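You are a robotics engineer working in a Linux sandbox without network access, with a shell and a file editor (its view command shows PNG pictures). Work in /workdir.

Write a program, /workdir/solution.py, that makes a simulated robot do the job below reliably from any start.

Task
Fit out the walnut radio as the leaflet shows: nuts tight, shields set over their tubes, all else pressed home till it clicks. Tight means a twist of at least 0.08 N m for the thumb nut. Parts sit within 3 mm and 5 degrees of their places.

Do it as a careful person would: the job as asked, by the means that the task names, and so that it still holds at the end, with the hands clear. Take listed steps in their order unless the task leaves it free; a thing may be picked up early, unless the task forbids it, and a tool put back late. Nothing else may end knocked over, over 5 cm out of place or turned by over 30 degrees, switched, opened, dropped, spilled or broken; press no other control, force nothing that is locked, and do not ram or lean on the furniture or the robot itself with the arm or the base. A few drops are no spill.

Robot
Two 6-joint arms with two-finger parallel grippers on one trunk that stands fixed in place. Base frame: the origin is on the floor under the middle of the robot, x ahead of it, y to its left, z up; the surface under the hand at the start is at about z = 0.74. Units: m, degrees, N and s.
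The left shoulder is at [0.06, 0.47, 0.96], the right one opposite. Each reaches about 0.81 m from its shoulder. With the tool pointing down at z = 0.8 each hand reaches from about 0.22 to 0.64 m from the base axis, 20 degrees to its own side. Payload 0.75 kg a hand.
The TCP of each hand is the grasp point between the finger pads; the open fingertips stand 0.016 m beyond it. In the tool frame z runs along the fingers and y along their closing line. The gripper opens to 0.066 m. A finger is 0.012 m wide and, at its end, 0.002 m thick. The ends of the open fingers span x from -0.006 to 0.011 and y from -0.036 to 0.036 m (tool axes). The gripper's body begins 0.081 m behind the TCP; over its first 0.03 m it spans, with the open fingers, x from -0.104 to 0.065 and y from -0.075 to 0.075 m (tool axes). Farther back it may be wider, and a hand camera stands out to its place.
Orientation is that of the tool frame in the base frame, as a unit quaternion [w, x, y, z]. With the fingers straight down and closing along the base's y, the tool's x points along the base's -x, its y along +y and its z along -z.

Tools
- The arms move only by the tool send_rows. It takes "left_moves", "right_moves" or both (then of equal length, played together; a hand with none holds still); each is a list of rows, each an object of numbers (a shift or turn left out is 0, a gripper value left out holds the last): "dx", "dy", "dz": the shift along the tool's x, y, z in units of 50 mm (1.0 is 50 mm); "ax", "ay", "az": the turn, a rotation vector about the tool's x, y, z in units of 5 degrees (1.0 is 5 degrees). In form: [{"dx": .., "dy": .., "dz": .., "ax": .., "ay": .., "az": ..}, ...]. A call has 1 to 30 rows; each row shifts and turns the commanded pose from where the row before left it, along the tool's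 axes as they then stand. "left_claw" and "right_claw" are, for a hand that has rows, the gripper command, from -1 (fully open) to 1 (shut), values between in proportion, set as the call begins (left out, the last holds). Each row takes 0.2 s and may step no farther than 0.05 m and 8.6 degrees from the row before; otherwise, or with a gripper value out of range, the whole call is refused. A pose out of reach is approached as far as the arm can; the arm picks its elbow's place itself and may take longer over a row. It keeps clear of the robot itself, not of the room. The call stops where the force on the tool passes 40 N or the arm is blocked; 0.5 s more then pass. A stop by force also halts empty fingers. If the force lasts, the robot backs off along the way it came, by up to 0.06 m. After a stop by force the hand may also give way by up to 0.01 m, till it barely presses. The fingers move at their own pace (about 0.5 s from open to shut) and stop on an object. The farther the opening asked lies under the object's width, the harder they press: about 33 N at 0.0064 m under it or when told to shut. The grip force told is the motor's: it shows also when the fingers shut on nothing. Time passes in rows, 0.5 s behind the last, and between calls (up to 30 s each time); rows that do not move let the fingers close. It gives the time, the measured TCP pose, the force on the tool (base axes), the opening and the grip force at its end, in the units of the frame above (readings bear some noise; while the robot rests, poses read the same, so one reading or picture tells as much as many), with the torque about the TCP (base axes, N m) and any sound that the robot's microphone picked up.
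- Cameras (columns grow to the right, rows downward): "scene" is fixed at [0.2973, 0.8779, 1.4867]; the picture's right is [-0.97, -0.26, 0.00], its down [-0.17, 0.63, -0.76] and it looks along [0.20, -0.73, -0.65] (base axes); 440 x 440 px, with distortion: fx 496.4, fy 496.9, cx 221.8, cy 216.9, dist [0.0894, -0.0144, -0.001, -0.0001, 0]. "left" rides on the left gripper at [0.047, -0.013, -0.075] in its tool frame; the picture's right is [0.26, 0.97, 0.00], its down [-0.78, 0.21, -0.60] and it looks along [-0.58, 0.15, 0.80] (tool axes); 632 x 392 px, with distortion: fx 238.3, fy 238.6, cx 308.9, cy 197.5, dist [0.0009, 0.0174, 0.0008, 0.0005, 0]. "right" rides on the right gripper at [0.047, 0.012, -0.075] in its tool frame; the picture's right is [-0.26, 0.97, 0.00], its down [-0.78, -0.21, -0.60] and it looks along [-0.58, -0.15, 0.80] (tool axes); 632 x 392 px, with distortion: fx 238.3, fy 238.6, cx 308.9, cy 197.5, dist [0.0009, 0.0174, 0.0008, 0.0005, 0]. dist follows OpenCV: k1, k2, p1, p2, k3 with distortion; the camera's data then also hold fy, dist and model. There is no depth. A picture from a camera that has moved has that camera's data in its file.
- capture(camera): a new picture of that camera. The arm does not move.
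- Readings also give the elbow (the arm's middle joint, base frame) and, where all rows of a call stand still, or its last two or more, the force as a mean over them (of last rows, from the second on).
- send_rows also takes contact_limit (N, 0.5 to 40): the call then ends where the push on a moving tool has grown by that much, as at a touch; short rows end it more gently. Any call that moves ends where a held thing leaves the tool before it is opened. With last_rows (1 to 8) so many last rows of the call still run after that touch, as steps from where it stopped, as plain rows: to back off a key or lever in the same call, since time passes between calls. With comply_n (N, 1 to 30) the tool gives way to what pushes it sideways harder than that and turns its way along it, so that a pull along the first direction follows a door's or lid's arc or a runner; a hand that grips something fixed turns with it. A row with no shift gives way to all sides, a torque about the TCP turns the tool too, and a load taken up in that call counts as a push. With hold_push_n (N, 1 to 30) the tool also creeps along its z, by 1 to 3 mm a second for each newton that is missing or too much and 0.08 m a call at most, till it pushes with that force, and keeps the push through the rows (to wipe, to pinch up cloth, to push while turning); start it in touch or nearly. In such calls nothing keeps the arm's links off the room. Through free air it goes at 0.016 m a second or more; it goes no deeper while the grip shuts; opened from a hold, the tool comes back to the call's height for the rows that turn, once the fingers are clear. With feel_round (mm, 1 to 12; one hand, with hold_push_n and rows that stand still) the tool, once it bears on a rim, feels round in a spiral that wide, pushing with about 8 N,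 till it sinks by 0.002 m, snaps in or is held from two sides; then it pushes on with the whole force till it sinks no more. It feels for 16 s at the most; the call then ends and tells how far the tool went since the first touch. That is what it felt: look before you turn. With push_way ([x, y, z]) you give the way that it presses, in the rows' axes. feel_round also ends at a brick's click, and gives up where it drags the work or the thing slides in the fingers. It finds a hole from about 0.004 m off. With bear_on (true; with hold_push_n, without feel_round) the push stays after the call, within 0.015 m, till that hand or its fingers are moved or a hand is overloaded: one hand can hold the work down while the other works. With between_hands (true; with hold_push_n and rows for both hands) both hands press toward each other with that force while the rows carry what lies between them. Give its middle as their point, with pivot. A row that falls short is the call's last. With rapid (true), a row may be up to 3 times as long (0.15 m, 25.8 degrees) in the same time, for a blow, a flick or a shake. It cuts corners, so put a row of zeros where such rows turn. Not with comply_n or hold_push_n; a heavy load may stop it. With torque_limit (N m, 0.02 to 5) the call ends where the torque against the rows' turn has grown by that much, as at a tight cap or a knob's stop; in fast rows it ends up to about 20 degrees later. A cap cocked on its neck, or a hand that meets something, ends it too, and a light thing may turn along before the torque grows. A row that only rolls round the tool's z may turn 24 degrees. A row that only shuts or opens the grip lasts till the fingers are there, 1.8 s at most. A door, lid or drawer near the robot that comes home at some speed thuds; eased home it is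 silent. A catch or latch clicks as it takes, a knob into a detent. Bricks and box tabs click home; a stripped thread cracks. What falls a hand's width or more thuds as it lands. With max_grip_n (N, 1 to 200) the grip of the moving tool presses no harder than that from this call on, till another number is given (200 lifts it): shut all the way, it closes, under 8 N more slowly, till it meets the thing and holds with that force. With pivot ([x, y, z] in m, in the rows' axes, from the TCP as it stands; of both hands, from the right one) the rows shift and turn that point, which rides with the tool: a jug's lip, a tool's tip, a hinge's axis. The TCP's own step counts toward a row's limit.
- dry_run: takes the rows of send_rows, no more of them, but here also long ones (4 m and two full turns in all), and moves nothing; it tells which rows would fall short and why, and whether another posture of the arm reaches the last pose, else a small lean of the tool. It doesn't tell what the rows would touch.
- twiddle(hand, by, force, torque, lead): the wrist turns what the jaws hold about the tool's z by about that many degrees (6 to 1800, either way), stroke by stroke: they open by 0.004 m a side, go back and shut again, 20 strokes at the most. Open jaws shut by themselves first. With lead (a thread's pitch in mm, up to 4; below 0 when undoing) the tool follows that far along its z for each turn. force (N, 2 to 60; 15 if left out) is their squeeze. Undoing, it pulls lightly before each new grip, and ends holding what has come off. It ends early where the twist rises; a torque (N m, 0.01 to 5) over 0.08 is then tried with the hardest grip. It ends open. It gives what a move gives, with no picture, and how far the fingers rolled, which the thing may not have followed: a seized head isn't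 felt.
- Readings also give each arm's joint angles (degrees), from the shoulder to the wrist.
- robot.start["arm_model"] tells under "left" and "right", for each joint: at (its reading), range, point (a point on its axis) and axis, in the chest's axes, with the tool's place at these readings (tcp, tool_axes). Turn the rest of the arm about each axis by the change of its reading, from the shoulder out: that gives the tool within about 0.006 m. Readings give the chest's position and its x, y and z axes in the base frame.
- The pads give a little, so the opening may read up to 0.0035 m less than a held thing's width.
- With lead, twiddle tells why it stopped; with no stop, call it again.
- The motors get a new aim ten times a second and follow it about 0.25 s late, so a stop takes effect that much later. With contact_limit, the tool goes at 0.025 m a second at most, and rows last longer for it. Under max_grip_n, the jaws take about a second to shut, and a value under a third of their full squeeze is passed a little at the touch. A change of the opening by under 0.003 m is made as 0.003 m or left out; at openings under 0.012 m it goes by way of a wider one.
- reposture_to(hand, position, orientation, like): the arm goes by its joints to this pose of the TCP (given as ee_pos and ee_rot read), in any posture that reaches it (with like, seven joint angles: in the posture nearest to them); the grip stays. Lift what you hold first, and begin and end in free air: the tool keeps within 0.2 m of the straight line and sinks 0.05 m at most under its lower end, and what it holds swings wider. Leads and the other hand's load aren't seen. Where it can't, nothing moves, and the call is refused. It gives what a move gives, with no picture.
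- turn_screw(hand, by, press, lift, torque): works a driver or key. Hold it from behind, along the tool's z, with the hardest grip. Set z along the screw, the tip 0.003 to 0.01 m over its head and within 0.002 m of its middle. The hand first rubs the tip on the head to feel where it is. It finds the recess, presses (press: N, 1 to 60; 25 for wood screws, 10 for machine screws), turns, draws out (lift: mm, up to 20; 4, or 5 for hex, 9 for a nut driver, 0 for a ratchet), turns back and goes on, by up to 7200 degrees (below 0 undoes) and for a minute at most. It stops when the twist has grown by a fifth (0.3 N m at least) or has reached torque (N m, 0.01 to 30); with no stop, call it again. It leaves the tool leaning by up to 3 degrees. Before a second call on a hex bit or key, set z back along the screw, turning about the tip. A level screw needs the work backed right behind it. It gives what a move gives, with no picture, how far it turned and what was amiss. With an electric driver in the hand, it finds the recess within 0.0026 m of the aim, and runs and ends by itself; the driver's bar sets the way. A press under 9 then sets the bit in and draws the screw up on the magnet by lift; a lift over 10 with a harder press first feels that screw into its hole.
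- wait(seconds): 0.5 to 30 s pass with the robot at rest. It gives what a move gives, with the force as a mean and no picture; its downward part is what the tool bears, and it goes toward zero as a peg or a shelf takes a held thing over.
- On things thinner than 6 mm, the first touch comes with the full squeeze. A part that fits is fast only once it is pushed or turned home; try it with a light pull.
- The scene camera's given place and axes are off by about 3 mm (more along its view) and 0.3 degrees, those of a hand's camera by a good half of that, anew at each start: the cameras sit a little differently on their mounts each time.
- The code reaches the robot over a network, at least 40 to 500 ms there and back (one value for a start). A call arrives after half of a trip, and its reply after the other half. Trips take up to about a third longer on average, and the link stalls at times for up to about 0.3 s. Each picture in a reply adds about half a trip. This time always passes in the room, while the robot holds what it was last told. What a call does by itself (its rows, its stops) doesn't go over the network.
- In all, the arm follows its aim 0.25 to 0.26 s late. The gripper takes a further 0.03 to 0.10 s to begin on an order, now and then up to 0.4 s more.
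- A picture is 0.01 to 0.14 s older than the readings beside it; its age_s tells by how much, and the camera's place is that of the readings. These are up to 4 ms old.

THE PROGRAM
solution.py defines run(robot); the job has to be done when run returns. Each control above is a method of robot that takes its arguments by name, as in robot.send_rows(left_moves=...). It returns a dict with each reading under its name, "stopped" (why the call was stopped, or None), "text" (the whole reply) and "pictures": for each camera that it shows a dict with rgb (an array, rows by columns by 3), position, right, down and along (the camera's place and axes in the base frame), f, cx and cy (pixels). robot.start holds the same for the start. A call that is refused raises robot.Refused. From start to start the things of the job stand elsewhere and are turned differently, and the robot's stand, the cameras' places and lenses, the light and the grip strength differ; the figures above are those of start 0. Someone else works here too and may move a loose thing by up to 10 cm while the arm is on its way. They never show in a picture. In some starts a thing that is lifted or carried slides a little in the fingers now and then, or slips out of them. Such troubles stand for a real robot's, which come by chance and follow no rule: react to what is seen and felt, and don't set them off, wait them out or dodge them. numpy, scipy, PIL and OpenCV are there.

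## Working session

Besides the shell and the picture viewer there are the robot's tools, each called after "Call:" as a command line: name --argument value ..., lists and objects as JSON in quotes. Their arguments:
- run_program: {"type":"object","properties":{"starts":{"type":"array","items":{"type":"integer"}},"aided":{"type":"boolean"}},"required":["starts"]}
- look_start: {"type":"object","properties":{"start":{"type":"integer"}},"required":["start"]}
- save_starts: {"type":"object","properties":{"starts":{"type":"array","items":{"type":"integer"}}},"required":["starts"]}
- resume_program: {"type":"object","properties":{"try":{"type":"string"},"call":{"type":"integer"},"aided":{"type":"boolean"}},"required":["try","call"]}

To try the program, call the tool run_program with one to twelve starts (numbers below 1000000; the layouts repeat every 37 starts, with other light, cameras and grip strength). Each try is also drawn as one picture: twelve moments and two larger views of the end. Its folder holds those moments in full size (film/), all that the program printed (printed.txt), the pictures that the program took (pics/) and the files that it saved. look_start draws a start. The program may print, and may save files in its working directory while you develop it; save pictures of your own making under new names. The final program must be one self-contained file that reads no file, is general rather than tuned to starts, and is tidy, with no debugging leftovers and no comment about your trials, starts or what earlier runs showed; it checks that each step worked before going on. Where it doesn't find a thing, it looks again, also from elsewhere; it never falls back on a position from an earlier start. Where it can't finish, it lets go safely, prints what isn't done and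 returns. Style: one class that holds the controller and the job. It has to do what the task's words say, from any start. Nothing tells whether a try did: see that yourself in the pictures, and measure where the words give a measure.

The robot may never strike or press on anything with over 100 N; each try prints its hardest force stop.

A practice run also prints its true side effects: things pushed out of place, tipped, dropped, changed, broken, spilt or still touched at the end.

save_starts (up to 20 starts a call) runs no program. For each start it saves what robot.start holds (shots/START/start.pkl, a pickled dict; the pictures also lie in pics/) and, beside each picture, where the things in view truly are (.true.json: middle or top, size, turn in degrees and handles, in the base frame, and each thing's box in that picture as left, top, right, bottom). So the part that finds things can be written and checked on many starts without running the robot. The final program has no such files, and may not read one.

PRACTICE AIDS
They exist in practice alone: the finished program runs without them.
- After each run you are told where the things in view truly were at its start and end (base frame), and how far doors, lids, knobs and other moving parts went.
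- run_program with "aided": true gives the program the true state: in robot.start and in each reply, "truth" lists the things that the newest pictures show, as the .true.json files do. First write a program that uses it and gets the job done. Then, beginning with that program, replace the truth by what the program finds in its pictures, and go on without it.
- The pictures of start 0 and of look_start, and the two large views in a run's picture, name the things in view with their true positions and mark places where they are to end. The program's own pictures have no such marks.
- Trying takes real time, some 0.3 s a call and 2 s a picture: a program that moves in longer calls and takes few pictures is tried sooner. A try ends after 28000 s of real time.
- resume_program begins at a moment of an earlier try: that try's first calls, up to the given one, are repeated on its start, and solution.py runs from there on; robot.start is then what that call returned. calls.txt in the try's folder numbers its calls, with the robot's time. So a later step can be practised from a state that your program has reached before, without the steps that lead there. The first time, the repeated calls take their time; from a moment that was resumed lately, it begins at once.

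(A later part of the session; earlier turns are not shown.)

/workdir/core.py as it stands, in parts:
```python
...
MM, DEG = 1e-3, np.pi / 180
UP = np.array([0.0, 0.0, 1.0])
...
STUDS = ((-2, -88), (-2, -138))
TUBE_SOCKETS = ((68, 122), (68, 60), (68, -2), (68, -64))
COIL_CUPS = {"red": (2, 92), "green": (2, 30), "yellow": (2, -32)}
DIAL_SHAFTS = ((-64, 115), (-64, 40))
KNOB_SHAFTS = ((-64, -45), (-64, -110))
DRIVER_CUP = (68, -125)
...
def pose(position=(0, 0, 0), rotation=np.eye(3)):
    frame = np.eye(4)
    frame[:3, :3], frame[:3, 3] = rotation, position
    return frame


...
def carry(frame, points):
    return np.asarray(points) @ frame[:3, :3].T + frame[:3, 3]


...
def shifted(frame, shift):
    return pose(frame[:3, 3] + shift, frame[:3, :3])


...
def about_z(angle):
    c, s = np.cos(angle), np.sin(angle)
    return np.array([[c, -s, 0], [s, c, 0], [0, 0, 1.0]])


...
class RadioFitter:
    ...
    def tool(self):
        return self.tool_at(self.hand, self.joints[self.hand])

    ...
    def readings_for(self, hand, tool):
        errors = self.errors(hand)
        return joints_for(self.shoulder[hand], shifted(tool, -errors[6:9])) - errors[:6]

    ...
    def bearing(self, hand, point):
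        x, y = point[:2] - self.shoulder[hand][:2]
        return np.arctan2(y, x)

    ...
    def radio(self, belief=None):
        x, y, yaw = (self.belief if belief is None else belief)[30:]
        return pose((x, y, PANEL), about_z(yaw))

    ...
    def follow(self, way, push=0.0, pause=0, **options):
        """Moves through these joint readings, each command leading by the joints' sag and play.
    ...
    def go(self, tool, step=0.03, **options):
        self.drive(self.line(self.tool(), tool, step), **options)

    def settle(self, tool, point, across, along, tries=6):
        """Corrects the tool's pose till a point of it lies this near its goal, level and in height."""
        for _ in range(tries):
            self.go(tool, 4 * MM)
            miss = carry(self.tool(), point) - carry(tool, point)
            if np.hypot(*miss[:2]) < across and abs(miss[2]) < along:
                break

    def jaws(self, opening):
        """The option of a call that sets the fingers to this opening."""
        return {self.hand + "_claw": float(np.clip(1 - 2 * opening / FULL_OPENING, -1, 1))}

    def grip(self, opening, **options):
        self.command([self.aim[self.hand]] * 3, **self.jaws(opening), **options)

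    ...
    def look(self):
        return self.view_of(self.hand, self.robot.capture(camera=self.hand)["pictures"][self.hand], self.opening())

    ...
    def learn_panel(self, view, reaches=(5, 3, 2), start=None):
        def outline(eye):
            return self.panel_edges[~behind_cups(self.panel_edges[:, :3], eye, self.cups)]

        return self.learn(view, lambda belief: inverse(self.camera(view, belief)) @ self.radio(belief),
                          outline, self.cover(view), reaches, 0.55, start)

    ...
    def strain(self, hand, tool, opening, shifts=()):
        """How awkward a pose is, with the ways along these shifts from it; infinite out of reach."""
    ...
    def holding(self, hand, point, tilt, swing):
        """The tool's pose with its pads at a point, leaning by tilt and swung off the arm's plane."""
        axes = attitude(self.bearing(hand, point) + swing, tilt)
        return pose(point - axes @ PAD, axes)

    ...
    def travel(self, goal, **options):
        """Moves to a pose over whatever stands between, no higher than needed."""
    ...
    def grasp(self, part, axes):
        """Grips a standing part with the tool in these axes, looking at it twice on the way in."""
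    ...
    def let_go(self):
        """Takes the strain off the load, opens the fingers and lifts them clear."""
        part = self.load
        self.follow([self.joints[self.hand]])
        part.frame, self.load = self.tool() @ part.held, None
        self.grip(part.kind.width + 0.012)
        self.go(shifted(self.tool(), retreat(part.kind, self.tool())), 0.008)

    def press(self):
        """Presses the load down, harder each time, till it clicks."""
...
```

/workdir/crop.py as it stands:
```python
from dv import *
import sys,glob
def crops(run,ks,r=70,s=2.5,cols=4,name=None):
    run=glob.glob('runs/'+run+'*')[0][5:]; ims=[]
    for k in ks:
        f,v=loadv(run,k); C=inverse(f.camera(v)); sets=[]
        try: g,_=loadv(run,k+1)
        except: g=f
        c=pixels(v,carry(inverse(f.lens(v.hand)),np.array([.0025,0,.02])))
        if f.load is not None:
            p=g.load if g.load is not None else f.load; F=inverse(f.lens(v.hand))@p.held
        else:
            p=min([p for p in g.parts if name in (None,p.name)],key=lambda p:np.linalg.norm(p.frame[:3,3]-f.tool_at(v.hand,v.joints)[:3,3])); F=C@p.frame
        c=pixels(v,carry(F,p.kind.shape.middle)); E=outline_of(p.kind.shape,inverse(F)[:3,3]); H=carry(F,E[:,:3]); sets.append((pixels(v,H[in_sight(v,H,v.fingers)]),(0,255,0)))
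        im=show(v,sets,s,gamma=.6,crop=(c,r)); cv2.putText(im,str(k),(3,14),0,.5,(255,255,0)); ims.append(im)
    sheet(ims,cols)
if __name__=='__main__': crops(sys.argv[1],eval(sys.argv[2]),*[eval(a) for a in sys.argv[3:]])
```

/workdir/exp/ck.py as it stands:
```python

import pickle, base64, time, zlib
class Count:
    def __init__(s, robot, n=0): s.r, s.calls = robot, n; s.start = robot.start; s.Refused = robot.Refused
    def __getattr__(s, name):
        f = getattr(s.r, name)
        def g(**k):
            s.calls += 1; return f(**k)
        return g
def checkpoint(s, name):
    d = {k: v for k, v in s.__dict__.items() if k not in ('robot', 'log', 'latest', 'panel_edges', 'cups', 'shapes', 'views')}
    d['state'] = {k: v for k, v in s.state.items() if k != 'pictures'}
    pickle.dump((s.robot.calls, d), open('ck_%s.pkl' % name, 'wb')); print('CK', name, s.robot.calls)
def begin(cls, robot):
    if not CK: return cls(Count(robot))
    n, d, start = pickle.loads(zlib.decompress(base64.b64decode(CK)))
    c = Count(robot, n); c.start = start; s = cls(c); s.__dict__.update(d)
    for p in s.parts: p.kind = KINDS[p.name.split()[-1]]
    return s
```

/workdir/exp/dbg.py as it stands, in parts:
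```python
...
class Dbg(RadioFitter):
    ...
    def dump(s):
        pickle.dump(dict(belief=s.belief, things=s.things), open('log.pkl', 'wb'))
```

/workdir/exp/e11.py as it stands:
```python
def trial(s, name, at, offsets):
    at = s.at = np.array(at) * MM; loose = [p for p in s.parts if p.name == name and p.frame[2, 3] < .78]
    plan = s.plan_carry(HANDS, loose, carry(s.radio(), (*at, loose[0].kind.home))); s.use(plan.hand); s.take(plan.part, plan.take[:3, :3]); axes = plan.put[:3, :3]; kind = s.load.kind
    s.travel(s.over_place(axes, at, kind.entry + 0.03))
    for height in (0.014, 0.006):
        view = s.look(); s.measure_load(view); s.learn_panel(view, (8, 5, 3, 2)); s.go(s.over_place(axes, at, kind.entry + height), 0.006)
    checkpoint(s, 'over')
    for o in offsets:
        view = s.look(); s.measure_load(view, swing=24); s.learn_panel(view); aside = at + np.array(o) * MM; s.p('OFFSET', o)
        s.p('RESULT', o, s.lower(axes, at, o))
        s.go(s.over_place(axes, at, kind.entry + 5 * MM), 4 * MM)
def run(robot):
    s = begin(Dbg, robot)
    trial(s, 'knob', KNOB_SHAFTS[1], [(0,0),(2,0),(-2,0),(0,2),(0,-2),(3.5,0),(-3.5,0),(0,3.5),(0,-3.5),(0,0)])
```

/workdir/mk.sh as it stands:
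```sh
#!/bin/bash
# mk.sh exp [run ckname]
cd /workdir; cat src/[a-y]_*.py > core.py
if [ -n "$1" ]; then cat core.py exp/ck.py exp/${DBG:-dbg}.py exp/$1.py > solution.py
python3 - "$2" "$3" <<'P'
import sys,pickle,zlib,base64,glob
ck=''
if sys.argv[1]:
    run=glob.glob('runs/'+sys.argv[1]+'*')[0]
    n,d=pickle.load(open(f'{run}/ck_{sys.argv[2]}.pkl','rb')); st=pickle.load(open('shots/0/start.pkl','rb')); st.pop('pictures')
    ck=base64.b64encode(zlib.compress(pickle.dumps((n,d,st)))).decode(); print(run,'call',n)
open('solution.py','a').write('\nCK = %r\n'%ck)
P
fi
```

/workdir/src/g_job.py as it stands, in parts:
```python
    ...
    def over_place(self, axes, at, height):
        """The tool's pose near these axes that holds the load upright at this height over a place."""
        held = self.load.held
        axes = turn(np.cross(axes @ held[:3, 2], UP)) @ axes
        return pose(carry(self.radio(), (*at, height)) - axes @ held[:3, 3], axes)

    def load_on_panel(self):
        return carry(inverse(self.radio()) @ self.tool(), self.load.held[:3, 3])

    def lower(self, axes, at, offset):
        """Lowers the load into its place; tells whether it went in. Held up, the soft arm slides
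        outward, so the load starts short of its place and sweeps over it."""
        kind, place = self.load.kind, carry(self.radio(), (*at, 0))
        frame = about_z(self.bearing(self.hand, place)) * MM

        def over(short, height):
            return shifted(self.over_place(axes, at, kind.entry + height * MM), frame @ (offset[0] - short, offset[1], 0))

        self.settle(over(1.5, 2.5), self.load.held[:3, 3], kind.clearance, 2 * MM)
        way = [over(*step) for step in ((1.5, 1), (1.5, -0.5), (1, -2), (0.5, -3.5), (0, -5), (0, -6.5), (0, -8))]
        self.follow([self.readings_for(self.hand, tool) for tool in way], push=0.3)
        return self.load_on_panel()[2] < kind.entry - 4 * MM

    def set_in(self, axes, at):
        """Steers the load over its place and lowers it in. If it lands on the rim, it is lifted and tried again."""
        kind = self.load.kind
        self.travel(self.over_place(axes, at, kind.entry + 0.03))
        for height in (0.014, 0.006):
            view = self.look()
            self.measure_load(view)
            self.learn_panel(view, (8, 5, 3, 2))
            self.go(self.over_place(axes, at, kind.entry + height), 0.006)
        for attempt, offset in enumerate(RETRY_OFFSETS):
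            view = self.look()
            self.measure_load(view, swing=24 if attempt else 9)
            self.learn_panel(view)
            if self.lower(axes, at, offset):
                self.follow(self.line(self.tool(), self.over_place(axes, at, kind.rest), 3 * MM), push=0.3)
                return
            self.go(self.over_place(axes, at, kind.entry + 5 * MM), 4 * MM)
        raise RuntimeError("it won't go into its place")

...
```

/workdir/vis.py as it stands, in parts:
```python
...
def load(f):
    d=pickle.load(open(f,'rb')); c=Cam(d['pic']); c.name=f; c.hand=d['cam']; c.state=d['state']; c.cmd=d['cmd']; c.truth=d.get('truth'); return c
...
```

Call:
resume_program --try "018_start1" --call 214 --aided true

```text
start 1: the program ran to its end; ended at 631 s after 78 calls; force stops 0; side effects: wireless horn is still touched; picture: runs/021_start1/film.png
truly, at the start (base frame, m): walnut radio middle [0.492, 0.038, 0.78], turned -90.0 degrees; tube shield middle [0.645, 0.237, 0.79], turned -79.0 degrees; tube shield middle [0.647, 0.329, 0.79], turned -114.0 degrees; thumb nut middle [0.584, -0.274, 0.747], turned -112.0 degrees; thumb nut middle [0.614, -0.345, 0.747], turned -61.0 degrees; radio tube middle [0.478, 0.321, 0.791], turned -95.0 degrees; radio tube middle [0.548, 0.316, 0.791], turned -95.0 degrees; radio tube middle [0.473, 0.251, 0.791], turned -95.0 degrees; radio tube middle [0.543, 0.246, 0.791], turned -95.0 degrees; red coil middle [0.694, 0.424, 0.771], turned -78.0 degrees; green coil middle [0.44, 0.41, 0.771], turned -85.0 degrees; yellow coil middle [0.532, 0.484, 0.771], turned -119.0 degrees; tuning dial middle [0.334, -0.133, 0.752], turned -100.0 degrees; tuning dial middle [0.37, -0.268,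 0.752], turned -56.0 degrees; small knob middle [0.449, -0.169, 0.752], turned -73.0 degrees; small knob middle [0.524, -0.205, 0.752], turned -118.0 degrees
truly, at the end (base frame, m): walnut radio middle [0.492, 0.038, 0.78], turned -90.0 degrees; tube shield middle [0.645, 0.237, 0.79], turned -79.0 degrees; tube shield middle [0.647, 0.329, 0.79], turned -114.0 degrees; thumb nut middle [0.584, -0.274, 0.747], turned -112.0 degrees; thumb nut middle [0.614, -0.345, 0.747], turned -61.0 degrees; radio tube middle [0.478, 0.321, 0.791], turned -95.0 degrees; radio tube middle [0.548, 0.316, 0.791], turned -95.0 degrees; radio tube middle [0.472, 0.252, 0.791], turned -95.0 degrees; radio tube middle [0.558, 0.037, 0.845], turned -141.0 degrees; red coil middle [0.694, 0.424, 0.771], turned -78.0 degrees; green coil middle [0.492, 0.068, 0.831], turned -119.0 degrees; yellow coil middle [0.532, 0.484, 0.771], turned -119.0 degrees; tuning dial middle [0.426, 0.078, 0.813], turned -111.0 degrees; tuning dial middle [0.37, -0.268, 0.752], turned -56.0 degrees; small knob middle [0.449, -0.169, 0.752], turned -73.0 degrees; small knob middle [0.429, -0.069, 0.819], turned -106.0 degrees
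15 w20.5 g31
 246 RESULT (-2, 0) False
 248  v64 horn HELD sc0.63 sh0.76 n124 d[ 0.  -0.  -0.1] lean[0.3 0.2] yaw -88.0 | sc0.64 sh0.75 n122 d[ 0.2 -0.1 -0.1] lean[0.2 0.2] yaw -87.1
 248  panel v64 False 0.00 n0 tool shift [0. 0. 0.]
 248 OFFSET (0, 2)
 251  settled in 3 [0.1 0.4 1. ]
 252  pushed 0.3 [ 0.2  2.3 46.4 -0.6 -0.3] F[-4 -3  6] T-0.06 w20.5 g31
 252 RESULT (0, 2) False
 254  v65 horn HELD sc0.59 sh0.74 n123 d[-0.1 -0.3 -0.2] lean[0.8 0.3] yaw -88.0 | sc0.60 sh0.77 n129 d[-0.7 -0.1 -0. ] lean[1.2 0.2] yaw -86.0
 254  panel v65 False 0.00 n0 tool shift [0. 0. 0.]
 254 OFFSET (0, -2)
 255  settled in 1 [-0.2  0.5 -0.8]
 256  pushed 0.3 [ 2.2 -0.7 43.6 -0.2 -0.5] F[-2 -1  1] T-0.17 w20.5 g31
 256 RESULT (0, -2) False
 258  v66 horn HELD sc0.63 sh0.75 n126 d[-0.1  0.1  0. ] lean[0.1 0. ] yaw -88.1 | sc0.63 sh0.80 n135 d[-0.8  0.3  0.2] lean[ 0.4 -0.1] yaw -86.2
 258  panel v66 False 0.00 n0 tool shift [0. 0. 0.]
 258 OFFSET (3.5, 0)
 264  settled in 6 [-0.4  0.9  1.2]
 265  pushed 0.3 [ 3.3 -0.7 33.5  0.3  0.4] F[-4 -6  1] T0.02 w20.5 g31
 265 RESULT (3.5, 0) True
 267  v67 horn HELD sc0.63 sh0.72 n119 d[-0.1  0.3  0.2] lean[-0.   0.3] yaw -87.9 | sc0.63 sh0.71 n118 d[-1.1  0.7  0.4] lean[0.4 0. ] yaw -86.9
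 267  panel v67 False 0.00 n0 tool shift [0. 0. 0.]
 267 OFFSET (-3.5, 0)
 273  settled in 6 [-0.6 -1.5 -0.5]
 274  pushed 0.3 [-2.1 -0.9 44.4 -0.3 -0.6] F[-2  0  3] T-0.16 w20.5 g31
 274 RESULT (-3.5, 0) False
 276  v68 horn HELD sc0.37 sh0.36 n59 d[ 0.3  0.5 -0. ] lean[ 0.1 -0.1] yaw -87.8 | sc0.62 sh0.83 n127 d[ 5.6 -0.   0.6] lean[-7.1  0.6] yaw -87.4
 276  panel v68 False 0.00 n0 tool shift [0. 0. 0.]
 276 OFFSET (0, 3.5)
 282  settled in 6 [ 1.8 -0.   1.6]
 283  pushed 0.3 [-1.8  4.8 46.6 -0.5 -0.5] F[-3 -4  5] T-0.10 w20.5 g31
 283 RESULT (0, 3.5) False
 285  v69 horn HELD sc0.65 sh0.86 n133 d[-0.1 -0.   0. ] lean[0.2 0.1] yaw -87.6 | sc0.65 sh0.87 n135 d[-0.3  0.   0.1] lean[0.3 0.1] yaw -87.4
 285  panel v69 False 0.00 n0 tool shift [0. 0. 0.]
 285 OFFSET (0, -3.5)
 286  settled in 1 [ 0.   0.4 -0. ]
 287  pushed 0.3 [ 2.8 -0.3 45.7 -0.4 -0.7] F[0 1 2] T-0.13 w20.2 g31
 287 RESULT (0, -3.5) False
 289  v70 horn HELD sc0.66 sh0.88 n136 d[-0.1 -0.   0. ] lean[0.2 0.1] yaw -87.5 | sc0.66 sh0.87 n135 d[-0.2  0.   0.1] lean[0.3 0. ] yaw -87.3
 289  panel v70 False 0.00 n0 tool shift [0. 0. 0.]
 289 OFFSET (0, 0)
 290  settled in 1 [-0.5  0.1 -0.1]
 291  pushed 0.3 [ 1.9  2.4 46.6 -0.5 -0.8] F[1 2 2] T-0.12 w20.2 g30
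 291 RESULT (0, 0) False
```

```bash
cd /workdir; grep -E "pushed|RESULT|heard" $(ls -d runs/* | tail -1)/printed.txt | cut -c1-100 | paste - -; sed -i "s/trial(s, 'horn', DRIVER_CUP/trial(s, 'knob', KNOB_SHAFTS[1]/" exp/e11.py; ./mk.sh e11 015 dial
```

```text
 233  pushed 0.3 [ 0.9 -0.  38.5  0.  -0.3] F[-1 -2  0] T-0.01 w20.7 g31	 233 RESULT (0, 0) True
 242  pushed 0.3 [ 2.2  1.8 45.7 -0.4 -0.3] F[-1  0  3] T-0.12 w20.7 g31	 242 RESULT (2, 0) False
 246  pushed 0.3 [-1.6  0.8 46.4 -0.5 -0.5] F[-2  0  3] T-0.15 w20.5 g31	 246 RESULT (-2, 0) False
 252  pushed 0.3 [ 0.2  2.3 46.4 -0.6 -0.3] F[-4 -3  6] T-0.06 w20.5 g31	 252 RESULT (0, 2) False
 256  pushed 0.3 [ 2.2 -0.7 43.6 -0.2 -0.5] F[-2 -1  1] T-0.17 w20.5 g31	 256 RESULT (0, -2) False
 265  pushed 0.3 [ 3.3 -0.7 33.5  0.3  0.4] F[-4 -6  1] T0.02 w20.5 g31	 265 RESULT (3.5, 0) True
 274  pushed 0.3 [-2.1 -0.9 44.4 -0.3 -0.6] F[-2  0  3] T-0.16 w20.5 g31	 274 RESULT (-3.5, 0) False
 283  pushed 0.3 [-1.8  4.8 46.6 -0.5 -0.5] F[-3 -4  5] T-0.10 w20.5 g31	 283 RESULT (0, 3.5) False
 287  pushed 0.3 [ 2.8 -0.3 45.7 -0.4 -0.7] F[0 1 2] T-0.13 w20.2 g31	 287 RESULT (0, -3.5) False
 291  pushed 0.3 [ 1.9  2.4 46.6 -0.5 -0.8] F[1 2 2] T-0.12 w20.2 g30	 291 RESULT (0, 0) False
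runs/015_start1 call 111
```

Call:
resume_program --try "015_start1" --call 111 --aided true

```text
start 1: the program ran to its end; ended at 445 s after 96 calls; force stops 0; side effects: wireless knob1 is still touched; picture: runs/022_start1/film.png
truly, at the start (base frame, m): walnut radio middle [0.492, 0.038, 0.78], turned -90.0 degrees; tube shield middle [0.645, 0.237, 0.79], turned -79.0 degrees; tube shield middle [0.647, 0.329, 0.79], turned -114.0 degrees; thumb nut middle [0.584, -0.274, 0.747], turned -112.0 degrees; thumb nut middle [0.614, -0.345, 0.747], turned -61.0 degrees; radio tube middle [0.478, 0.321, 0.791], turned -95.0 degrees; radio tube middle [0.548, 0.316, 0.791], turned -95.0 degrees; radio tube middle [0.473, 0.251, 0.791], turned -95.0 degrees; radio tube middle [0.543, 0.246, 0.791], turned -95.0 degrees; red coil middle [0.694, 0.424, 0.771], turned -78.0 degrees; green coil middle [0.44, 0.41, 0.771], turned -85.0 degrees; yellow coil middle [0.532, 0.484, 0.771], turned -119.0 degrees; tuning dial middle [0.334, -0.133, 0.752], turned -100.0 degrees; tuning dial middle [0.37, -0.268, 0.752], turned -56.0 degrees; small knob middle [0.449, -0.169, 0.752], turned -73.0 degrees; small knob middle [0.524, -0.205, 0.752], turned -118.0 degrees
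truly, at the end (base frame, m): walnut radio middle [0.492, 0.038, 0.78], turned -90.0 degrees; tube shield middle [0.645, 0.237, 0.79], turned -79.0 degrees; tube shield middle [0.647, 0.329, 0.79], turned -114.0 degrees; thumb nut middle [0.584, -0.274, 0.747], turned -112.0 degrees; thumb nut middle [0.614, -0.345, 0.747], turned -61.0 degrees; radio tube middle [0.478, 0.321, 0.791], turned -95.0 degrees; radio tube middle [0.548, 0.316, 0.791], turned -95.0 degrees; radio tube middle [0.472, 0.252, 0.791], turned -95.0 degrees; radio tube middle [0.558, 0.037, 0.845], turned -141.0 degrees; red coil middle [0.694, 0.424, 0.771], turned -78.0 degrees; green coil middle [0.492, 0.068, 0.831], turned -119.0 degrees; yellow coil middle [0.532, 0.484, 0.771], turned -119.0 degrees; tuning dial middle [0.426, 0.078, 0.813], turned -111.0 degrees; small knob middle [0.449, -0.169, 0.752], turned -73.0 degrees; small knob middle [0.426, -0.072, 0.815], turned -111.0 degrees; horn driver middle [0.604, -0.175, 0.763], turned -82.0 degrees

 189 >> right hand out of reach, approached as far as the arm can: row 1 (row 1: the arm can't take that pose from this posture; short by 0.014 m and 6.0 degrees)
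 190  v48 knob HELD sc0.26 sh0.31 n15 d[-0.2  0.2 -0. ] lean[13.6 14.3] | sc0.53 sh0.58 n29 d[-2.  -2.1  0.6] lean[3.4 2.7]
 190  panel v48 False 0.33 n52 tool shift [0. 0. 0.]
 190 OFFSET (0, -3.5)
 191 >> right hand out of reach, approached as far as the arm can: row 1 (row 1: the arm can't take that pose from this posture; short by 0.003 m and 4.0 degrees)
 192 >> right hand out of reach, approached as far as the arm can: row 1 (row 1: the arm can't take that pose from this posture; short by 0.007 m and 1.0 degrees)
 193 >> right hand out of reach, approached as far as the arm can: row 1 (row 1: the arm can't take that pose from this posture; short by 0.006 m and 1.0 degrees)
 194 >> right hand out of reach, approached as far as the arm can: row 1 (row 1: the arm can't take that pose from this posture; short by 0.006 m and 1.0 degrees)
 195 >> right hand out of reach, approached as far as the arm can: row 1 (row 1: the arm can't take that pose from this posture; short by 0.007 m and 1.0 degrees)
 196 >> right hand out of reach, approached as far as the arm can: row 1 (row 1: the arm can't take that pose from this posture; short by 0.006 m and 1.0 degrees)
 196  settled in 6 [ -9.6  -4.  -10.2]
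 197 >> heard: snap
 197  pushed 0.3 [-7.  -6.3  2.   3.3  2.5] F[-17 -19  28] T-0.06 w24.4 g31
 197 RESULT (0, -3.5) True
 199  v49 knob HELD sc0.27 sh0.45 n22 d[0.6 0.2 0.6] lean[3.2 2.4] | sc0.60 sh0.88 n42 d[ 0.4 -0.   1.9] lean[3.7 3.3]
 199  panel v49 False 0.31 n50 tool shift [0. 0. 0.]
 199 OFFSET (0, 0)
 200 >> right hand out of reach, approached as far as the arm can: row 1 (row 1: the arm can't take that pose from this posture; short by 0.005 m and 3.0 degrees)
 201 >> right hand out of reach, approached as far as the arm can: row 1 (row 1: the arm can't take that pose from this posture; short by 0.005 m and 2.0 degrees)
 203 >> right hand out of reach, approached as far as the arm can: row 1 (row 1: the arm can't take that pose from this posture; short by 0.007 m and 3.0 degrees)
 204 >> right hand out of reach, approached as far as the arm can: row 1 (row 1: the arm can't take that pose from this posture; short by 0.006 m and 3.0 degrees)
 205  settled in 6 [-6.5 -4.7 -9.3]
 206  pushed 0.3 [-6.4 -4.4  3.4  2.8  1.7] F[-18 -17  21] T0.12 w23.5 g32
 206 RESULT (0, 0) True
 207 >> heard: pop
```

```bash
cd /workdir; grep -E "pushed|RESULT|heard|HELD" $(ls -d runs/* | tail -1)/printed.txt | cut -c1-160
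```

```text
 121  v37 knob HELD sc0.61 sh0.89 n39 d[-0.4 -0.2  0.6] lean[2.2 0.6] | sc0.61 sh0.86 n38 d[-0.5 -0.2  0.7] lean[2.2 0.6]
 123  v38 knob HELD sc0.40 sh0.64 n28 d[-0.1 -0.1  0.2] lean[-0.1 -0.1] | sc0.40 sh0.76 n34 d[-0.5 -0.2  0.7] lean[0.3 0.3]
 125  v39 knob HELD sc0.47 sh0.60 n26 d[-0.1 -0.1  0.1] lean[-0.2 -0.3] | sc0.48 sh0.73 n32 d[-0.3 -0.2  0.5] lean[ 0.5 -0.9]
 127  v40 knob HELD sc0.43 sh0.66 n29 d[-0.1  0.   0.1] lean[-0.1 -0.3] | sc0.48 sh0.68 n30 d[-0.1 -0.   0.2] lean[-0.  -0.4]
 132  pushed 0.3 [ 0.7  1.1 13.1 -0.4 -0.4] F[-5 -4 12] T0.00 w24.6 g31
 132 RESULT (0, 0) False
 134  v41 knob HELD sc0.27 sh0.35 n15 d[ 0.1 -0.   0.1] lean[0.4 0.1] | sc0.50 sh0.83 n35 d[-1.7 -1.7  0.7] lean[7.2 8. ]
 141  pushed 0.3 [ 2.1  3.3 10.3 -0.6 -0.3] F[-5 -3  4] T0.00 w24.4 g31
 141 RESULT (2, 0) False
 143  v42 knob HELD sc0.05 sh0.33 n15 d[-1.  -0.6 -0.8] lean[-0.5 -0.4] | sc0.52 sh0.66 n29 d[-4.1 -4.4  1.6] lean[13.7 14. ]
 150  pushed 0.3 [ 0.   0.8 12.6  0.3  0.7] F[-4 -3  9] T0.00 w24.4 g31
 150 RESULT (-2, 0) False
 152  v43 knob HELD sc0.24 sh0.36 n16 d[-0.  -0.2 -0.4] lean[1.3 1.4] | sc0.50 sh0.44 n24 d[-2.3 -3.  -0.1] lean[14.7 16.1]
 159  pushed 0.3 [-0.9  0.8  7.1  0.9  1. ] F[-1 -4  6] T-0.02 w24.4 g31
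 159 RESULT (0, 2) True
 161  v44 knob HELD sc0.31 sh0.43 n20 d[ 0.  -0.  -0.2] lean[1.2 1.2] | sc0.51 sh0.62 n31 d[-2.5 -2.1  1.4] lean[10.2 10. ]
 165  pushed 0.3 [ 5.   1.6 14.6  2.3  2.3] F[-4 -4 10] T-0.08 w24.4 g31
 165 RESULT (0, -2) False
 167  v45 knob HELD sc0.51 sh0.60 n30 d[-0.1  0.2 -0.2] lean[3.3 3.5] | sc0.55 sh0.75 n38 d[-1.6 -0.5  0.2] lean[5.4 5.4]
 172  pushed 0.3 [ 5.6  6.  11.7  2.7  2.6] F[-2 -4  9] T-0.05 w24.4 g31
 172 RESULT (3.5, 0) False
 174  v46 knob HELD sc0.18 sh0.42 n21 d[ 0.  -0.2 -0.3] lean[3.2 2.8] | sc0.47 sh0.57 n29 d[-4.3 -4.4  1. ] lean[16.9 17.9]
 179  pushed 0.3 [-0.6  0.2 10.6  2.8  2.4] F[0 0 2] T-0.06 w24.4 g31
 179 RESULT (-3.5, 0) False
 181  v47 knob HELD sc0.18 sh0.24 n12 d[ 0.1 -0.  -0. ] lean[3.4 3.5] | sc0.42 sh0.52 n26 d[-3.9 -2.5  1.1] lean[14.1 15.3]
 188  pushed 0.3 [-6.7 -5.6  4.2 13.6 14.3] F[-1 -2 10] T-0.09 w24.4 g31
 188 RESULT (0, 3.5) True
 190  v48 knob HELD sc0.26 sh0.31 n15 d[-0.2  0.2 -0. ] lean[13.6 14.3] | sc0.53 sh0.58 n29 d[-2.  -2.1  0.6] lean[3.4 2.7]
 197 >> heard: snap
 197  pushed 0.3 [-7.  -6.3  2.   3.3  2.5] F[-17 -19  28] T-0.06 w24.4 g31
 197 RESULT (0, -3.5) True
 199  v49 knob HELD sc0.27 sh0.45 n22 d[0.6 0.2 0.6] lean[3.2 2.4] | sc0.60 sh0.88 n42 d[ 0.4 -0.   1.9] lean[3.7 3.3]
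 206  pushed 0.3 [-6.4 -4.4  3.4  2.8  1.7] F[-18 -17  21] T0.12 w23.5 g32
 206 RESULT (0, 0) True
 207 >> heard: pop
```

```bash
cd /workdir; python3 - <<'E'
p='/workdir/src/g_job.py'; s=open(p).read()
a=s.index('    def lower('); b=s.index('    def set_in(')
s=s[:a]+'''    def lower(self, axes, at, offset):
        """Lowers the load into its place, with a wiggle if it catches; tells whether it went in.
        Held up, the soft arm pushes outward, so the aim draws back as it passes below the rim."""
        kind = self.load.kind
        frame = about_z(self.bearing(self.hand, carry(self.radio(), (*at, 0)))) * MM

        def over(depth, angle=0.0, wiggle=0.0):
            out, aside = 1.3 * wiggle * np.cos(angle) - 0.3 * max(depth - 0.5, 0), 2.5 * wiggle * np.sin(angle)
            return shifted(self.over_place(axes, at, kind.entry), frame @ (offset[0] + out, offset[1] + aside, -depth))

        self.settle(over(-2.5), self.load.held[:3, 3], kind.clearance, 2 * MM)
        for way in ([over(depth) for depth in (-1, 0.5, 2, 3.5, 5)],
                    [over(6.5, angle, 1) for angle in np.linspace(np.pi, 5 * np.pi, 13)] + [over(6.5)]):
            self.follow([self.readings_for(self.hand, tool) for tool in way], push=0.1)
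            if self.load_on_panel()[2] < kind.entry - 3.5 * MM:
                return True
        return False

'''+s[b:]
open(p,'w').write(s)
E
sed -i 's/\[(0,0),(2,0).*\])/[(0,0),(1.5,0),(-1.5,0),(0,1.5),(0,-1.5),(2.5,0),(-2.5,0),(0,0)])/' exp/e11.py; ./mk.sh e11 015 dial
```

```text
runs/015_start1 call 111
```

Call:
resume_program --try "015_start1" --call 111 --aided true

```text
start 1: the program ran to its end; ended at 431 s after 79 calls; force stops 0; side effects: wireless knob1 is still touched; picture: runs/023_start1/film.png
truly, at the start (base frame, m): walnut radio middle [0.492, 0.038, 0.78], turned -90.0 degrees; tube shield middle [0.645, 0.237, 0.79], turned -79.0 degrees; tube shield middle [0.647, 0.329, 0.79], turned -114.0 degrees; thumb nut middle [0.584, -0.274, 0.747], turned -112.0 degrees; thumb nut middle [0.614, -0.345, 0.747], turned -61.0 degrees; radio tube middle [0.478, 0.321, 0.791], turned -95.0 degrees; radio tube middle [0.548, 0.316, 0.791], turned -95.0 degrees; radio tube middle [0.473, 0.251, 0.791], turned -95.0 degrees; radio tube middle [0.543, 0.246, 0.791], turned -95.0 degrees; red coil middle [0.694, 0.424, 0.771], turned -78.0 degrees; green coil middle [0.44, 0.41, 0.771], turned -85.0 degrees; yellow coil middle [0.532, 0.484, 0.771], turned -119.0 degrees; tuning dial middle [0.334, -0.133, 0.752], turned -100.0 degrees; tuning dial middle [0.37, -0.268, 0.752], turned -56.0 degrees; small knob middle [0.449, -0.169, 0.752], turned -73.0 degrees; small knob middle [0.524, -0.205, 0.752], turned -118.0 degrees
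truly, at the end (base frame, m): walnut radio middle [0.492, 0.038, 0.78], turned -90.0 degrees; tube shield middle [0.645, 0.237, 0.79], turned -79.0 degrees; tube shield middle [0.647, 0.329, 0.79], turned -114.0 degrees; thumb nut middle [0.584, -0.274, 0.747], turned -112.0 degrees; thumb nut middle [0.614, -0.345, 0.747], turned -61.0 degrees; radio tube middle [0.478, 0.321, 0.791], turned -95.0 degrees; radio tube middle [0.548, 0.316, 0.791], turned -95.0 degrees; radio tube middle [0.472, 0.252, 0.791], turned -95.0 degrees; radio tube middle [0.558, 0.037, 0.845], turned -141.0 degrees; red coil middle [0.694, 0.424, 0.771], turned -78.0 degrees; green coil middle [0.492, 0.068, 0.831], turned -119.0 degrees; yellow coil middle [0.532, 0.484, 0.771], turned -119.0 degrees; tuning dial middle [0.426, 0.078, 0.813], turned -111.0 degrees; tuning dial middle [0.37, -0.268, 0.752], turned -56.0 degrees; small knob middle [0.449, -0.169, 0.752], turned -73.0 degrees; small knob middle [0.427, -0.071, 0.824], turned -106.0 degrees
 -4  1] T0.02 w24.6 g31
 142 RESULT (1.5, 0) False
 144  v42 knob HELD sc0.05 sh0.41 n18 d[-1.1 -0.5 -0.8] lean[-0.6 -0.6] | sc0.55 sh0.91 n41 d[-3.5 -3.6  0.8] lean[12.  12.5]
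 144  panel v42 True 0.75 n146 tool shift [-0. -0.  0.]
 144 OFFSET (-1.5, 0)
 150  settled in 6 [ 0.8 -0.6  1.1]
 151  pushed 0.1 [ 1.   1.  15.5  0.1 -0.1] F[0 0 8] T0.02 w24.6 g31
 152  pushed 0.1 [ 1.3  1.4 15.2 -0.1 -0.2] F[-2 -3  7] T0.03 w24.6 g31
 152 RESULT (-1.5, 0) False
 154  v43 knob HELD sc0.41 sh0.71 n32 d[-0.   0.1 -0.1] lean[0.9 0.8] | sc0.50 sh0.68 n32 d[ 0.5  0.5 -2.1] lean[5.4 5.7]
 154  panel v43 True 0.77 n136 tool shift [ 0.5  0.3 -0. ]
 154 OFFSET (0, 1.5)
 158  settled in 4 [0.1 0.7 0.7]
 159  pushed 0.1 [ 1.2  2.9 15.1  0.   0. ] F[ 0  0 10] T-0.04 w24.6 g30
 160  pushed 0.1 [ 1.4  3.1 14.9 -0.1 -0.3] F[-4 -3  8] T-0.06 w24.4 g31
 160 RESULT (0, 1.5) False
 162  v44 knob HELD sc0.38 sh0.62 n28 d[-0.1 -0.1 -0.1] lean[1.1 1. ] | sc0.49 sh0.63 n29 d[-1.4 -0.8 -0.1] lean[5.9 5.7]
 162  panel v44 True 0.79 n143 tool shift [ 0.2 -0.  -0.1]
 162 OFFSET (0, -1.5)
 168  settled in 6 [ 0.6 -0.2  0.7]
 169  pushed 0.1 [ 3.4  1.6 14.8  0.  -0. ] F[-1  0 10] T-0.01 w24.4 g31
 170  pushed 0.1 [ 3.9  2.  14.5 -0.1 -0.2] F[-3 -2  7] T0.04 w24.4 g31
 170 RESULT (0, -1.5) False
 172  v45 knob HELD sc0.39 sh0.68 n30 d[ 0.2 -0.1 -0.2] lean[1. 1.] | sc0.48 sh0.76 n35 d[-2.1 -1.5  1.1] lean[6.2 6.4]
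 172  panel v45 True 0.77 n137 tool shift [ 0.1  0.  -0.1]
 172 OFFSET (2.5, 0)
 174  settled in 2 [-0.3  0.   1.8]
 175  pushed 0.1 [ 4.3  3.9 13.8 -0.1  0.2] F[-1  0  8] T-0.02 w24.4 g31
 176  pushed 0.1 [ 4.6  4.2 13.5 -0.  -0.2] F[-3 -3  7] T-0.02 w24.4 g31
 176 RESULT (2.5, 0) False
 178  v46 knob HELD sc0.40 sh0.58 n26 d[ 0.2 -0.1 -0.2] lean[1.  0.9] | sc0.45 sh0.70 n35 d[-3.5 -2.4  2. ] lean[9.4 8.9]
 178  panel v46 True 0.78 n144 tool shift [ 0.1  0.  -0. ]
 178 OFFSET (-2.5, 0)
 181  settled in 3 [0.  0.  0.2]
 182  pushed 0.1 [ 0.4 -1.5 14.4  0.4  0. ] F[-1  0  9] T-0.01 w24.4 g31
 183  pushed 0.1 [ 0.1 -0.5 13.  -0.2 -0.1] F[-1  0  2] T0.05 w24.4 g31
 183 RESULT (-2.5, 0) False
 185  v47 knob HELD sc0.36 sh0.44 n20 d[ 0.1 -0.  -0.2] lean[1.  1.1] | sc0.47 sh0.56 n28 d[-0.4 -0.8 -2.2] lean[10.9 12.5]
 185  panel v47 True 0.74 n133 tool shift [ 0.1  0.  -0. ]
 185 OFFSET (0, 0)
 187  settled in 2 [-0.3 -0.5  1.5]
 188  pushed 0.1 [ 1.4  1.2 11.7  0.1  0.4] F[ 0 -1  8] T0.01 w24.4 g30
 189  pushed 0.1 [0.1 0.3 7.6 0.7 0.4] F[-1 -1  0] T-0.08 w24.4 g31
 189 RESULT (0, 0) True
```

```bash
cd /workdir; grep -E "pushed|RESULT|heard|HELD" $(ls -d runs/* | tail -1)/printed.txt | cut -c1-160 | head -24; python3 crop.py 023 "[35,36,37,38,39,40,41,42,43,44,45,46]" 65 2.8 4
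```

```text
 121  v37 knob HELD sc0.62 sh0.86 n38 d[-0.6 -0.2  0.5] lean[1.8 0.6] | sc0.62 sh0.86 n38 d[-0.6 -0.2  0.5] lean[1.9 0.6]
 123  v38 knob HELD sc0.40 sh0.61 n27 d[-0.1 -0.   0.2] lean[-0.3 -0.3] | sc0.40 sh0.70 n31 d[-0.5 -0.2  0.8] lean[-0.1 -0.1]
 125  v39 knob HELD sc0.47 sh0.64 n28 d[-0.1 -0.2  0.1] lean[-0.1 -0.2] | sc0.47 sh0.80 n35 d[-0.4 -0.3  0.7] lean[ 0.6 -0.8]
 127  v40 knob HELD sc0.41 sh0.70 n30 d[-0.   0.1 -0.1] lean[-0.3 -0.3] | sc0.50 sh0.74 n32 d[ 0.1  0.1 -0.4] lean[-0.7  0. ]
 132  pushed 0.1 [-0.7  0.3  6.7 -0.2 -0.2] F[2 2 2] T0.01 w24.6 g31
 132 RESULT (0, 0) True
 134  v41 knob HELD sc0.34 sh0.26 n11 d[-0.  -0.1  0.3] lean[0.3 0.1] | sc0.48 sh0.84 n36 d[-1.2 -1.2  0.5] lean[5.8 6. ]
 141  pushed 0.1 [ 1.   2.2 10.9 -0.2 -0.5] F[0 1 3] T0.03 w24.6 g31
 142  pushed 0.1 [ 1.   2.2 11.2 -0.6 -0.5] F[-5 -4  1] T0.02 w24.6 g31
 142 RESULT (1.5, 0) False
 144  v42 knob HELD sc0.05 sh0.41 n18 d[-1.1 -0.5 -0.8] lean[-0.6 -0.6] | sc0.55 sh0.91 n41 d[-3.5 -3.6  0.8] lean[12.  12.5]
 151  pushed 0.1 [ 1.   1.  15.5  0.1 -0.1] F[0 0 8] T0.02 w24.6 g31
 152  pushed 0.1 [ 1.3  1.4 15.2 -0.1 -0.2] F[-2 -3  7] T0.03 w24.6 g31
 152 RESULT (-1.5, 0) False
 154  v43 knob HELD sc0.41 sh0.71 n32 d[-0.   0.1 -0.1] lean[0.9 0.8] | sc0.50 sh0.68 n32 d[ 0.5  0.5 -2.1] lean[5.4 5.7]
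 159  pushed 0.1 [ 1.2  2.9 15.1  0.   0. ] F[ 0  0 10] T-0.04 w24.6 g30
 160  pushed 0.1 [ 1.4  3.1 14.9 -0.1 -0.3] F[-4 -3  8] T-0.06 w24.4 g31
 160 RESULT (0, 1.5) False
 162  v44 knob HELD sc0.38 sh0.62 n28 d[-0.1 -0.1 -0.1] lean[1.1 1. ] | sc0.49 sh0.63 n29 d[-1.4 -0.8 -0.1] lean[5.9 5.7]
 169  pushed 0.1 [ 3.4  1.6 14.8  0.  -0. ] F[-1  0 10] T-0.01 w24.4 g31
 170  pushed 0.1 [ 3.9  2.  14.5 -0.1 -0.2] F[-3 -2  7] T0.04 w24.4 g31
 170 RESULT (0, -1.5) False
 172  v45 knob HELD sc0.39 sh0.68 n30 d[ 0.2 -0.1 -0.2] lean[1. 1.] | sc0.48 sh0.76 n35 d[-2.1 -1.5  1.1] lean[6.2 6.4]
 175  pushed 0.1 [ 4.3  3.9 13.8 -0.1  0.2] F[-1  0  8] T-0.02 w24.4 g31
```

View /workdir/v/a.png

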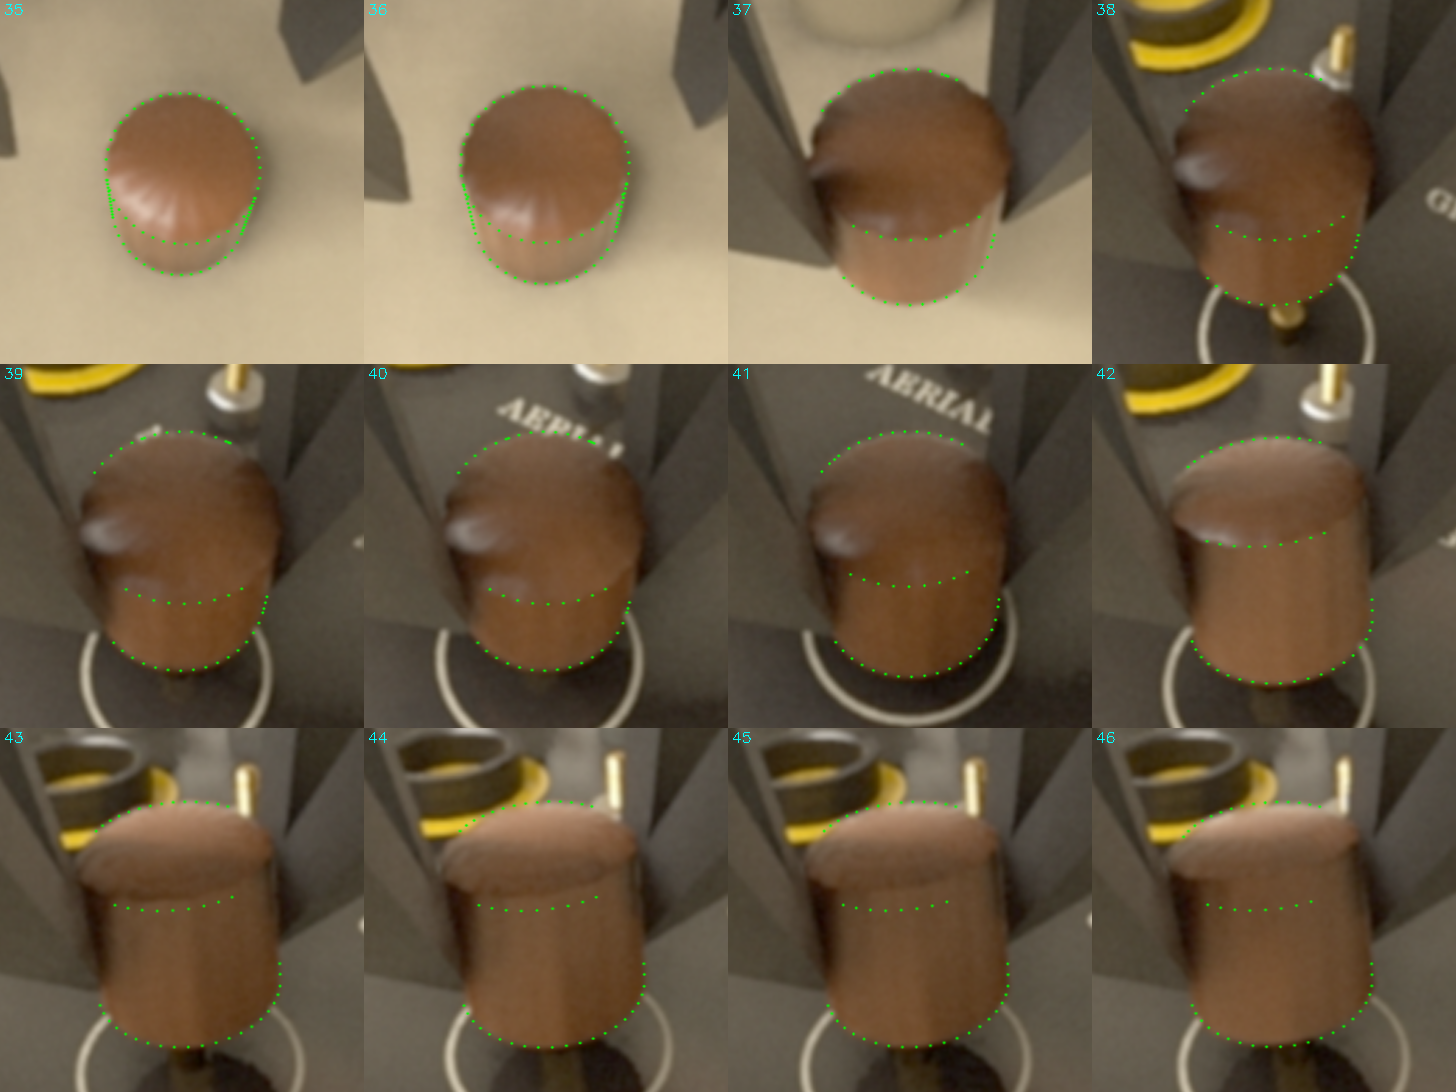

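```bash
cd /workdir; cat > exp/e12.py <<'E'
def run(robot):
    s = begin(Dbg, robot)
    s.grip(.04); s.go(shifted(s.tool(), .04 * UP), .008)
    seat = dict(nut=(*STUDS[1], 7.8), knob=(*KNOB_SHAFTS[1], 2), driver=(*DRIVER_CUP, 0), dial=(*DIAL_SHAFTS[1], 1), coil=(*COIL_CUPS['green'], 0), tube=(*TUBE_SOCKETS[2], 0))
    P = {}
    for p in s.parts:
        k = p.name.split()[-1]
        if p.frame[2, 3] > .78 or (k == 'nut' and k not in P): p.frame = s.radio() @ pose(np.array(seat[k]) * MM); P[k] = p
    s.p(list(P))
    for k, p in P.items():
        if k == 'knob':
            s.grasp(p, s.holding(s.hand, p.frame[:3, 3], 7 * DEG, 0)[:3, :3]); s.at = np.array(KNOB_SHAFTS[1]) * MM; s.press(); s.look(); s.let_go(); p.frame = s.radio() @ pose(np.array((*KNOB_SHAFTS[1], 1)) * MM)
        n = 0
        for tilt, swing, up in ((8, 0, 4), (8, 0, 25), (20, -30, 4), (20, -30, 25), (25, 30, 4), (25, 30, 25), (35, 0, 4), (35, 0, 25), (42, 20, 15), (42, -20, 15)):
            T = s.holding(s.hand, carry(p.frame, (p.kind.grip + up * MM) * UP), tilt * DEG, swing * DEG)
            if n < 8 and s.strain(s.hand, T, p.kind.width + .02, [.03 * UP]) < 6:
                n += 1; s.travel(shifted(T, .03 * UP), **s.jaws(min(.066, p.kind.width + .02))); s.go(T, .008); v = s.look(); r = s.learn_panel(v); s.p('VIEW', k, v.n)
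    s.dump()
E
./mk.sh e12 017 near
```

```text
runs/017_start1 call 297
```

Call:
resume_program --try "017_start1" --call 297 --aided true

```text
start 1: the program ran to its end; ended at 1039 s after 123 calls; force stops 0; side effects: none; picture: runs/024_start1/film.png
truly, at the start (base frame, m): walnut radio middle [0.492, 0.038, 0.78], turned -90.0 degrees; tube shield middle [0.645, 0.237, 0.79], turned -79.0 degrees; tube shield middle [0.647, 0.329, 0.79], turned -114.0 degrees; thumb nut middle [0.584, -0.274, 0.747], turned -112.0 degrees; thumb nut middle [0.614, -0.345, 0.747], turned -61.0 degrees; radio tube middle [0.478, 0.321, 0.791], turned -95.0 degrees; radio tube middle [0.548, 0.316, 0.791], turned -95.0 degrees; radio tube middle [0.473, 0.251, 0.791], turned -95.0 degrees; radio tube middle [0.543, 0.246, 0.791], turned -95.0 degrees; red coil middle [0.694, 0.424, 0.771], turned -78.0 degrees; green coil middle [0.44, 0.41, 0.771], turned -85.0 degrees; yellow coil middle [0.532, 0.484, 0.771], turned -119.0 degrees; tuning dial middle [0.334, -0.133, 0.752], turned -100.0 degrees; tuning dial middle [0.37, -0.268, 0.752], turned -56.0 degrees; small knob middle [0.449, -0.169, 0.752], turned -73.0 degrees; small knob middle [0.524, -0.205, 0.752], turned -118.0 degrees
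truly, at the end (base frame, m): walnut radio middle [0.492, 0.038, 0.78], turned -90.0 degrees; tube shield middle [0.645, 0.237, 0.79], turned -79.0 degrees; tube shield middle [0.647, 0.329, 0.79], turned -114.0 degrees; thumb nut middle [0.49, -0.1, 0.815], turned -91.0 degrees; thumb nut middle [0.614, -0.345, 0.747], turned -61.0 degrees; radio tube middle [0.478, 0.321, 0.791], turned -95.0 degrees; radio tube middle [0.548, 0.316, 0.791], turned -95.0 degrees; radio tube middle [0.472, 0.252, 0.791], turned -95.0 degrees; radio tube middle [0.558, 0.037, 0.845], turned -141.0 degrees; red coil middle [0.694, 0.424, 0.771], turned -78.0 degrees; green coil middle [0.492, 0.068, 0.831], turned -119.0 degrees; yellow coil middle [0.532, 0.484, 0.771], turned -119.0 degrees; tuning dial middle [0.426, 0.078, 0.813], turned -111.0 degrees; tuning dial middle [0.37, -0.268, 0.752], turned -56.0 degrees; small knob middle [0.449, -0.169, 0.752], turned -73.0 degrees; small knob middle [0.427, -0.072, 0.813], turned -120.0 degrees
  0.  -0.1]
 323 VIEW nut 90
 326  panel v91 True 0.96 n97 tool shift [ 0.  -0.1 -0.2]
 326 VIEW tube 91
 329  panel v92 True 0.72 n84 tool shift [-0.2 -0.1 -0.2]
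 329 VIEW tube 92
 332  panel v93 True 0.80 n248 tool shift [0.1 0.  0. ]
 332 VIEW coil 93
 335  panel v94 True 0.83 n229 tool shift [ 0.  0. -0.]
 335 VIEW coil 94
 338  panel v95 True 0.79 n169 tool shift [ 0.1 -0.1 -0. ]
 338 VIEW coil 95
 341  panel v96 True 0.76 n274 tool shift [-0.   0.  -0.1]
 341 VIEW coil 96
 344  panel v97 True 0.81 n190 tool shift [-0.   0.1 -0. ]
 344 VIEW dial 97
 347  panel v98 True 0.84 n216 tool shift [-0.  0. -0.]
 347 VIEW dial 98
 350  panel v99 True 0.78 n192 tool shift [ 0.1  0.1 -0. ]
 350 VIEW dial 99
 353  panel v100 True 0.86 n329 tool shift [ 0.  0. -0.]
 353 VIEW dial 100
 356  panel v101 True 0.73 n196 tool shift [ 0.  0. -0.]
 356 VIEW dial 101
 359  panel v102 True 0.72 n327 tool shift [ 0.  0. -0.]
 359 VIEW dial 102
 361  v103 knob  sc0.61 sh0.89 n78 d[-0.4 -1.1  2.9] lean[0.2 0.1]
 363  v104 knob  sc0.57 sh0.89 n78 d[ 0.1  0.  -0.1] lean[0.4 0.2]
 365  settled in 1 [ 0.1  0.9 -0.6]
 367  pushed 8 [-0.5 -0.6  4.4  0.3  0.1] F[ 3  2 13] T0.05 w24.6 g31
 368 >> heard: snap
 368  pushed 14 [ 0.1 -0.3  3.2  0.1 -0.1] F[ 4  5 17] T0.02 w24.6 g31
 375  panel v106 True 0.82 n265 tool shift [-0. -0. -0.]
 375 VIEW knob 106
 378  panel v107 True 0.84 n282 tool shift [-0. -0. -0.]
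 378 VIEW knob 107
 381  panel v108 True 0.79 n172 tool shift [ 0. -0. -0.]
 381 VIEW knob 108
 384  panel v109 True 0.83 n204 tool shift [ 0.  0. -0.]
 384 VIEW knob 109
 387  panel v110 True 0.70 n161 tool shift [-0.   0.1 -0. ]
 387 VIEW knob 110
 390  panel v111 True 0.77 n212 tool shift [-0. -0. -0.]
 390 VIEW knob 111
 393  panel v112 True 0.77 n267 tool shift [ 0.  0. -0.]
 393 VIEW knob 112
 396  panel v113 True 0.61 n112 tool shift [-0.  -0.2 -0.1]
 396 VIEW knob 113
 399  panel v114 True 0.56 n72 tool shift [ 0.1 -0.1  0. ]
 399 VIEW driver 114
 402  panel v115 True 0.57 n87 tool shift [ 0. -0.  0.]
 402 VIEW driver 115
 405  panel v116 True 0.69 n141 tool shift [-0.  0.  0.]
 405 VIEW driver 116
 408  panel v117 True 0.68 n210 tool shift [-0.  0.  0.]
 408 VIEW driver 117
 411  panel v118 True 0.65 n119 tool shift [-0. -0. -0.]
 411 VIEW driver 118
 414  panel v119 True 0.68 n152 tool shift [0. 0. 0.]
 414 VIEW driver 119
 417  panel v120 True 0.62 n192 tool shift [0. 0. 0.]
 417 VIEW driver 120
 420  panel v121 False 0.54 n74 tool shift [0. 0. 0.]
 420 VIEW driver 121
```

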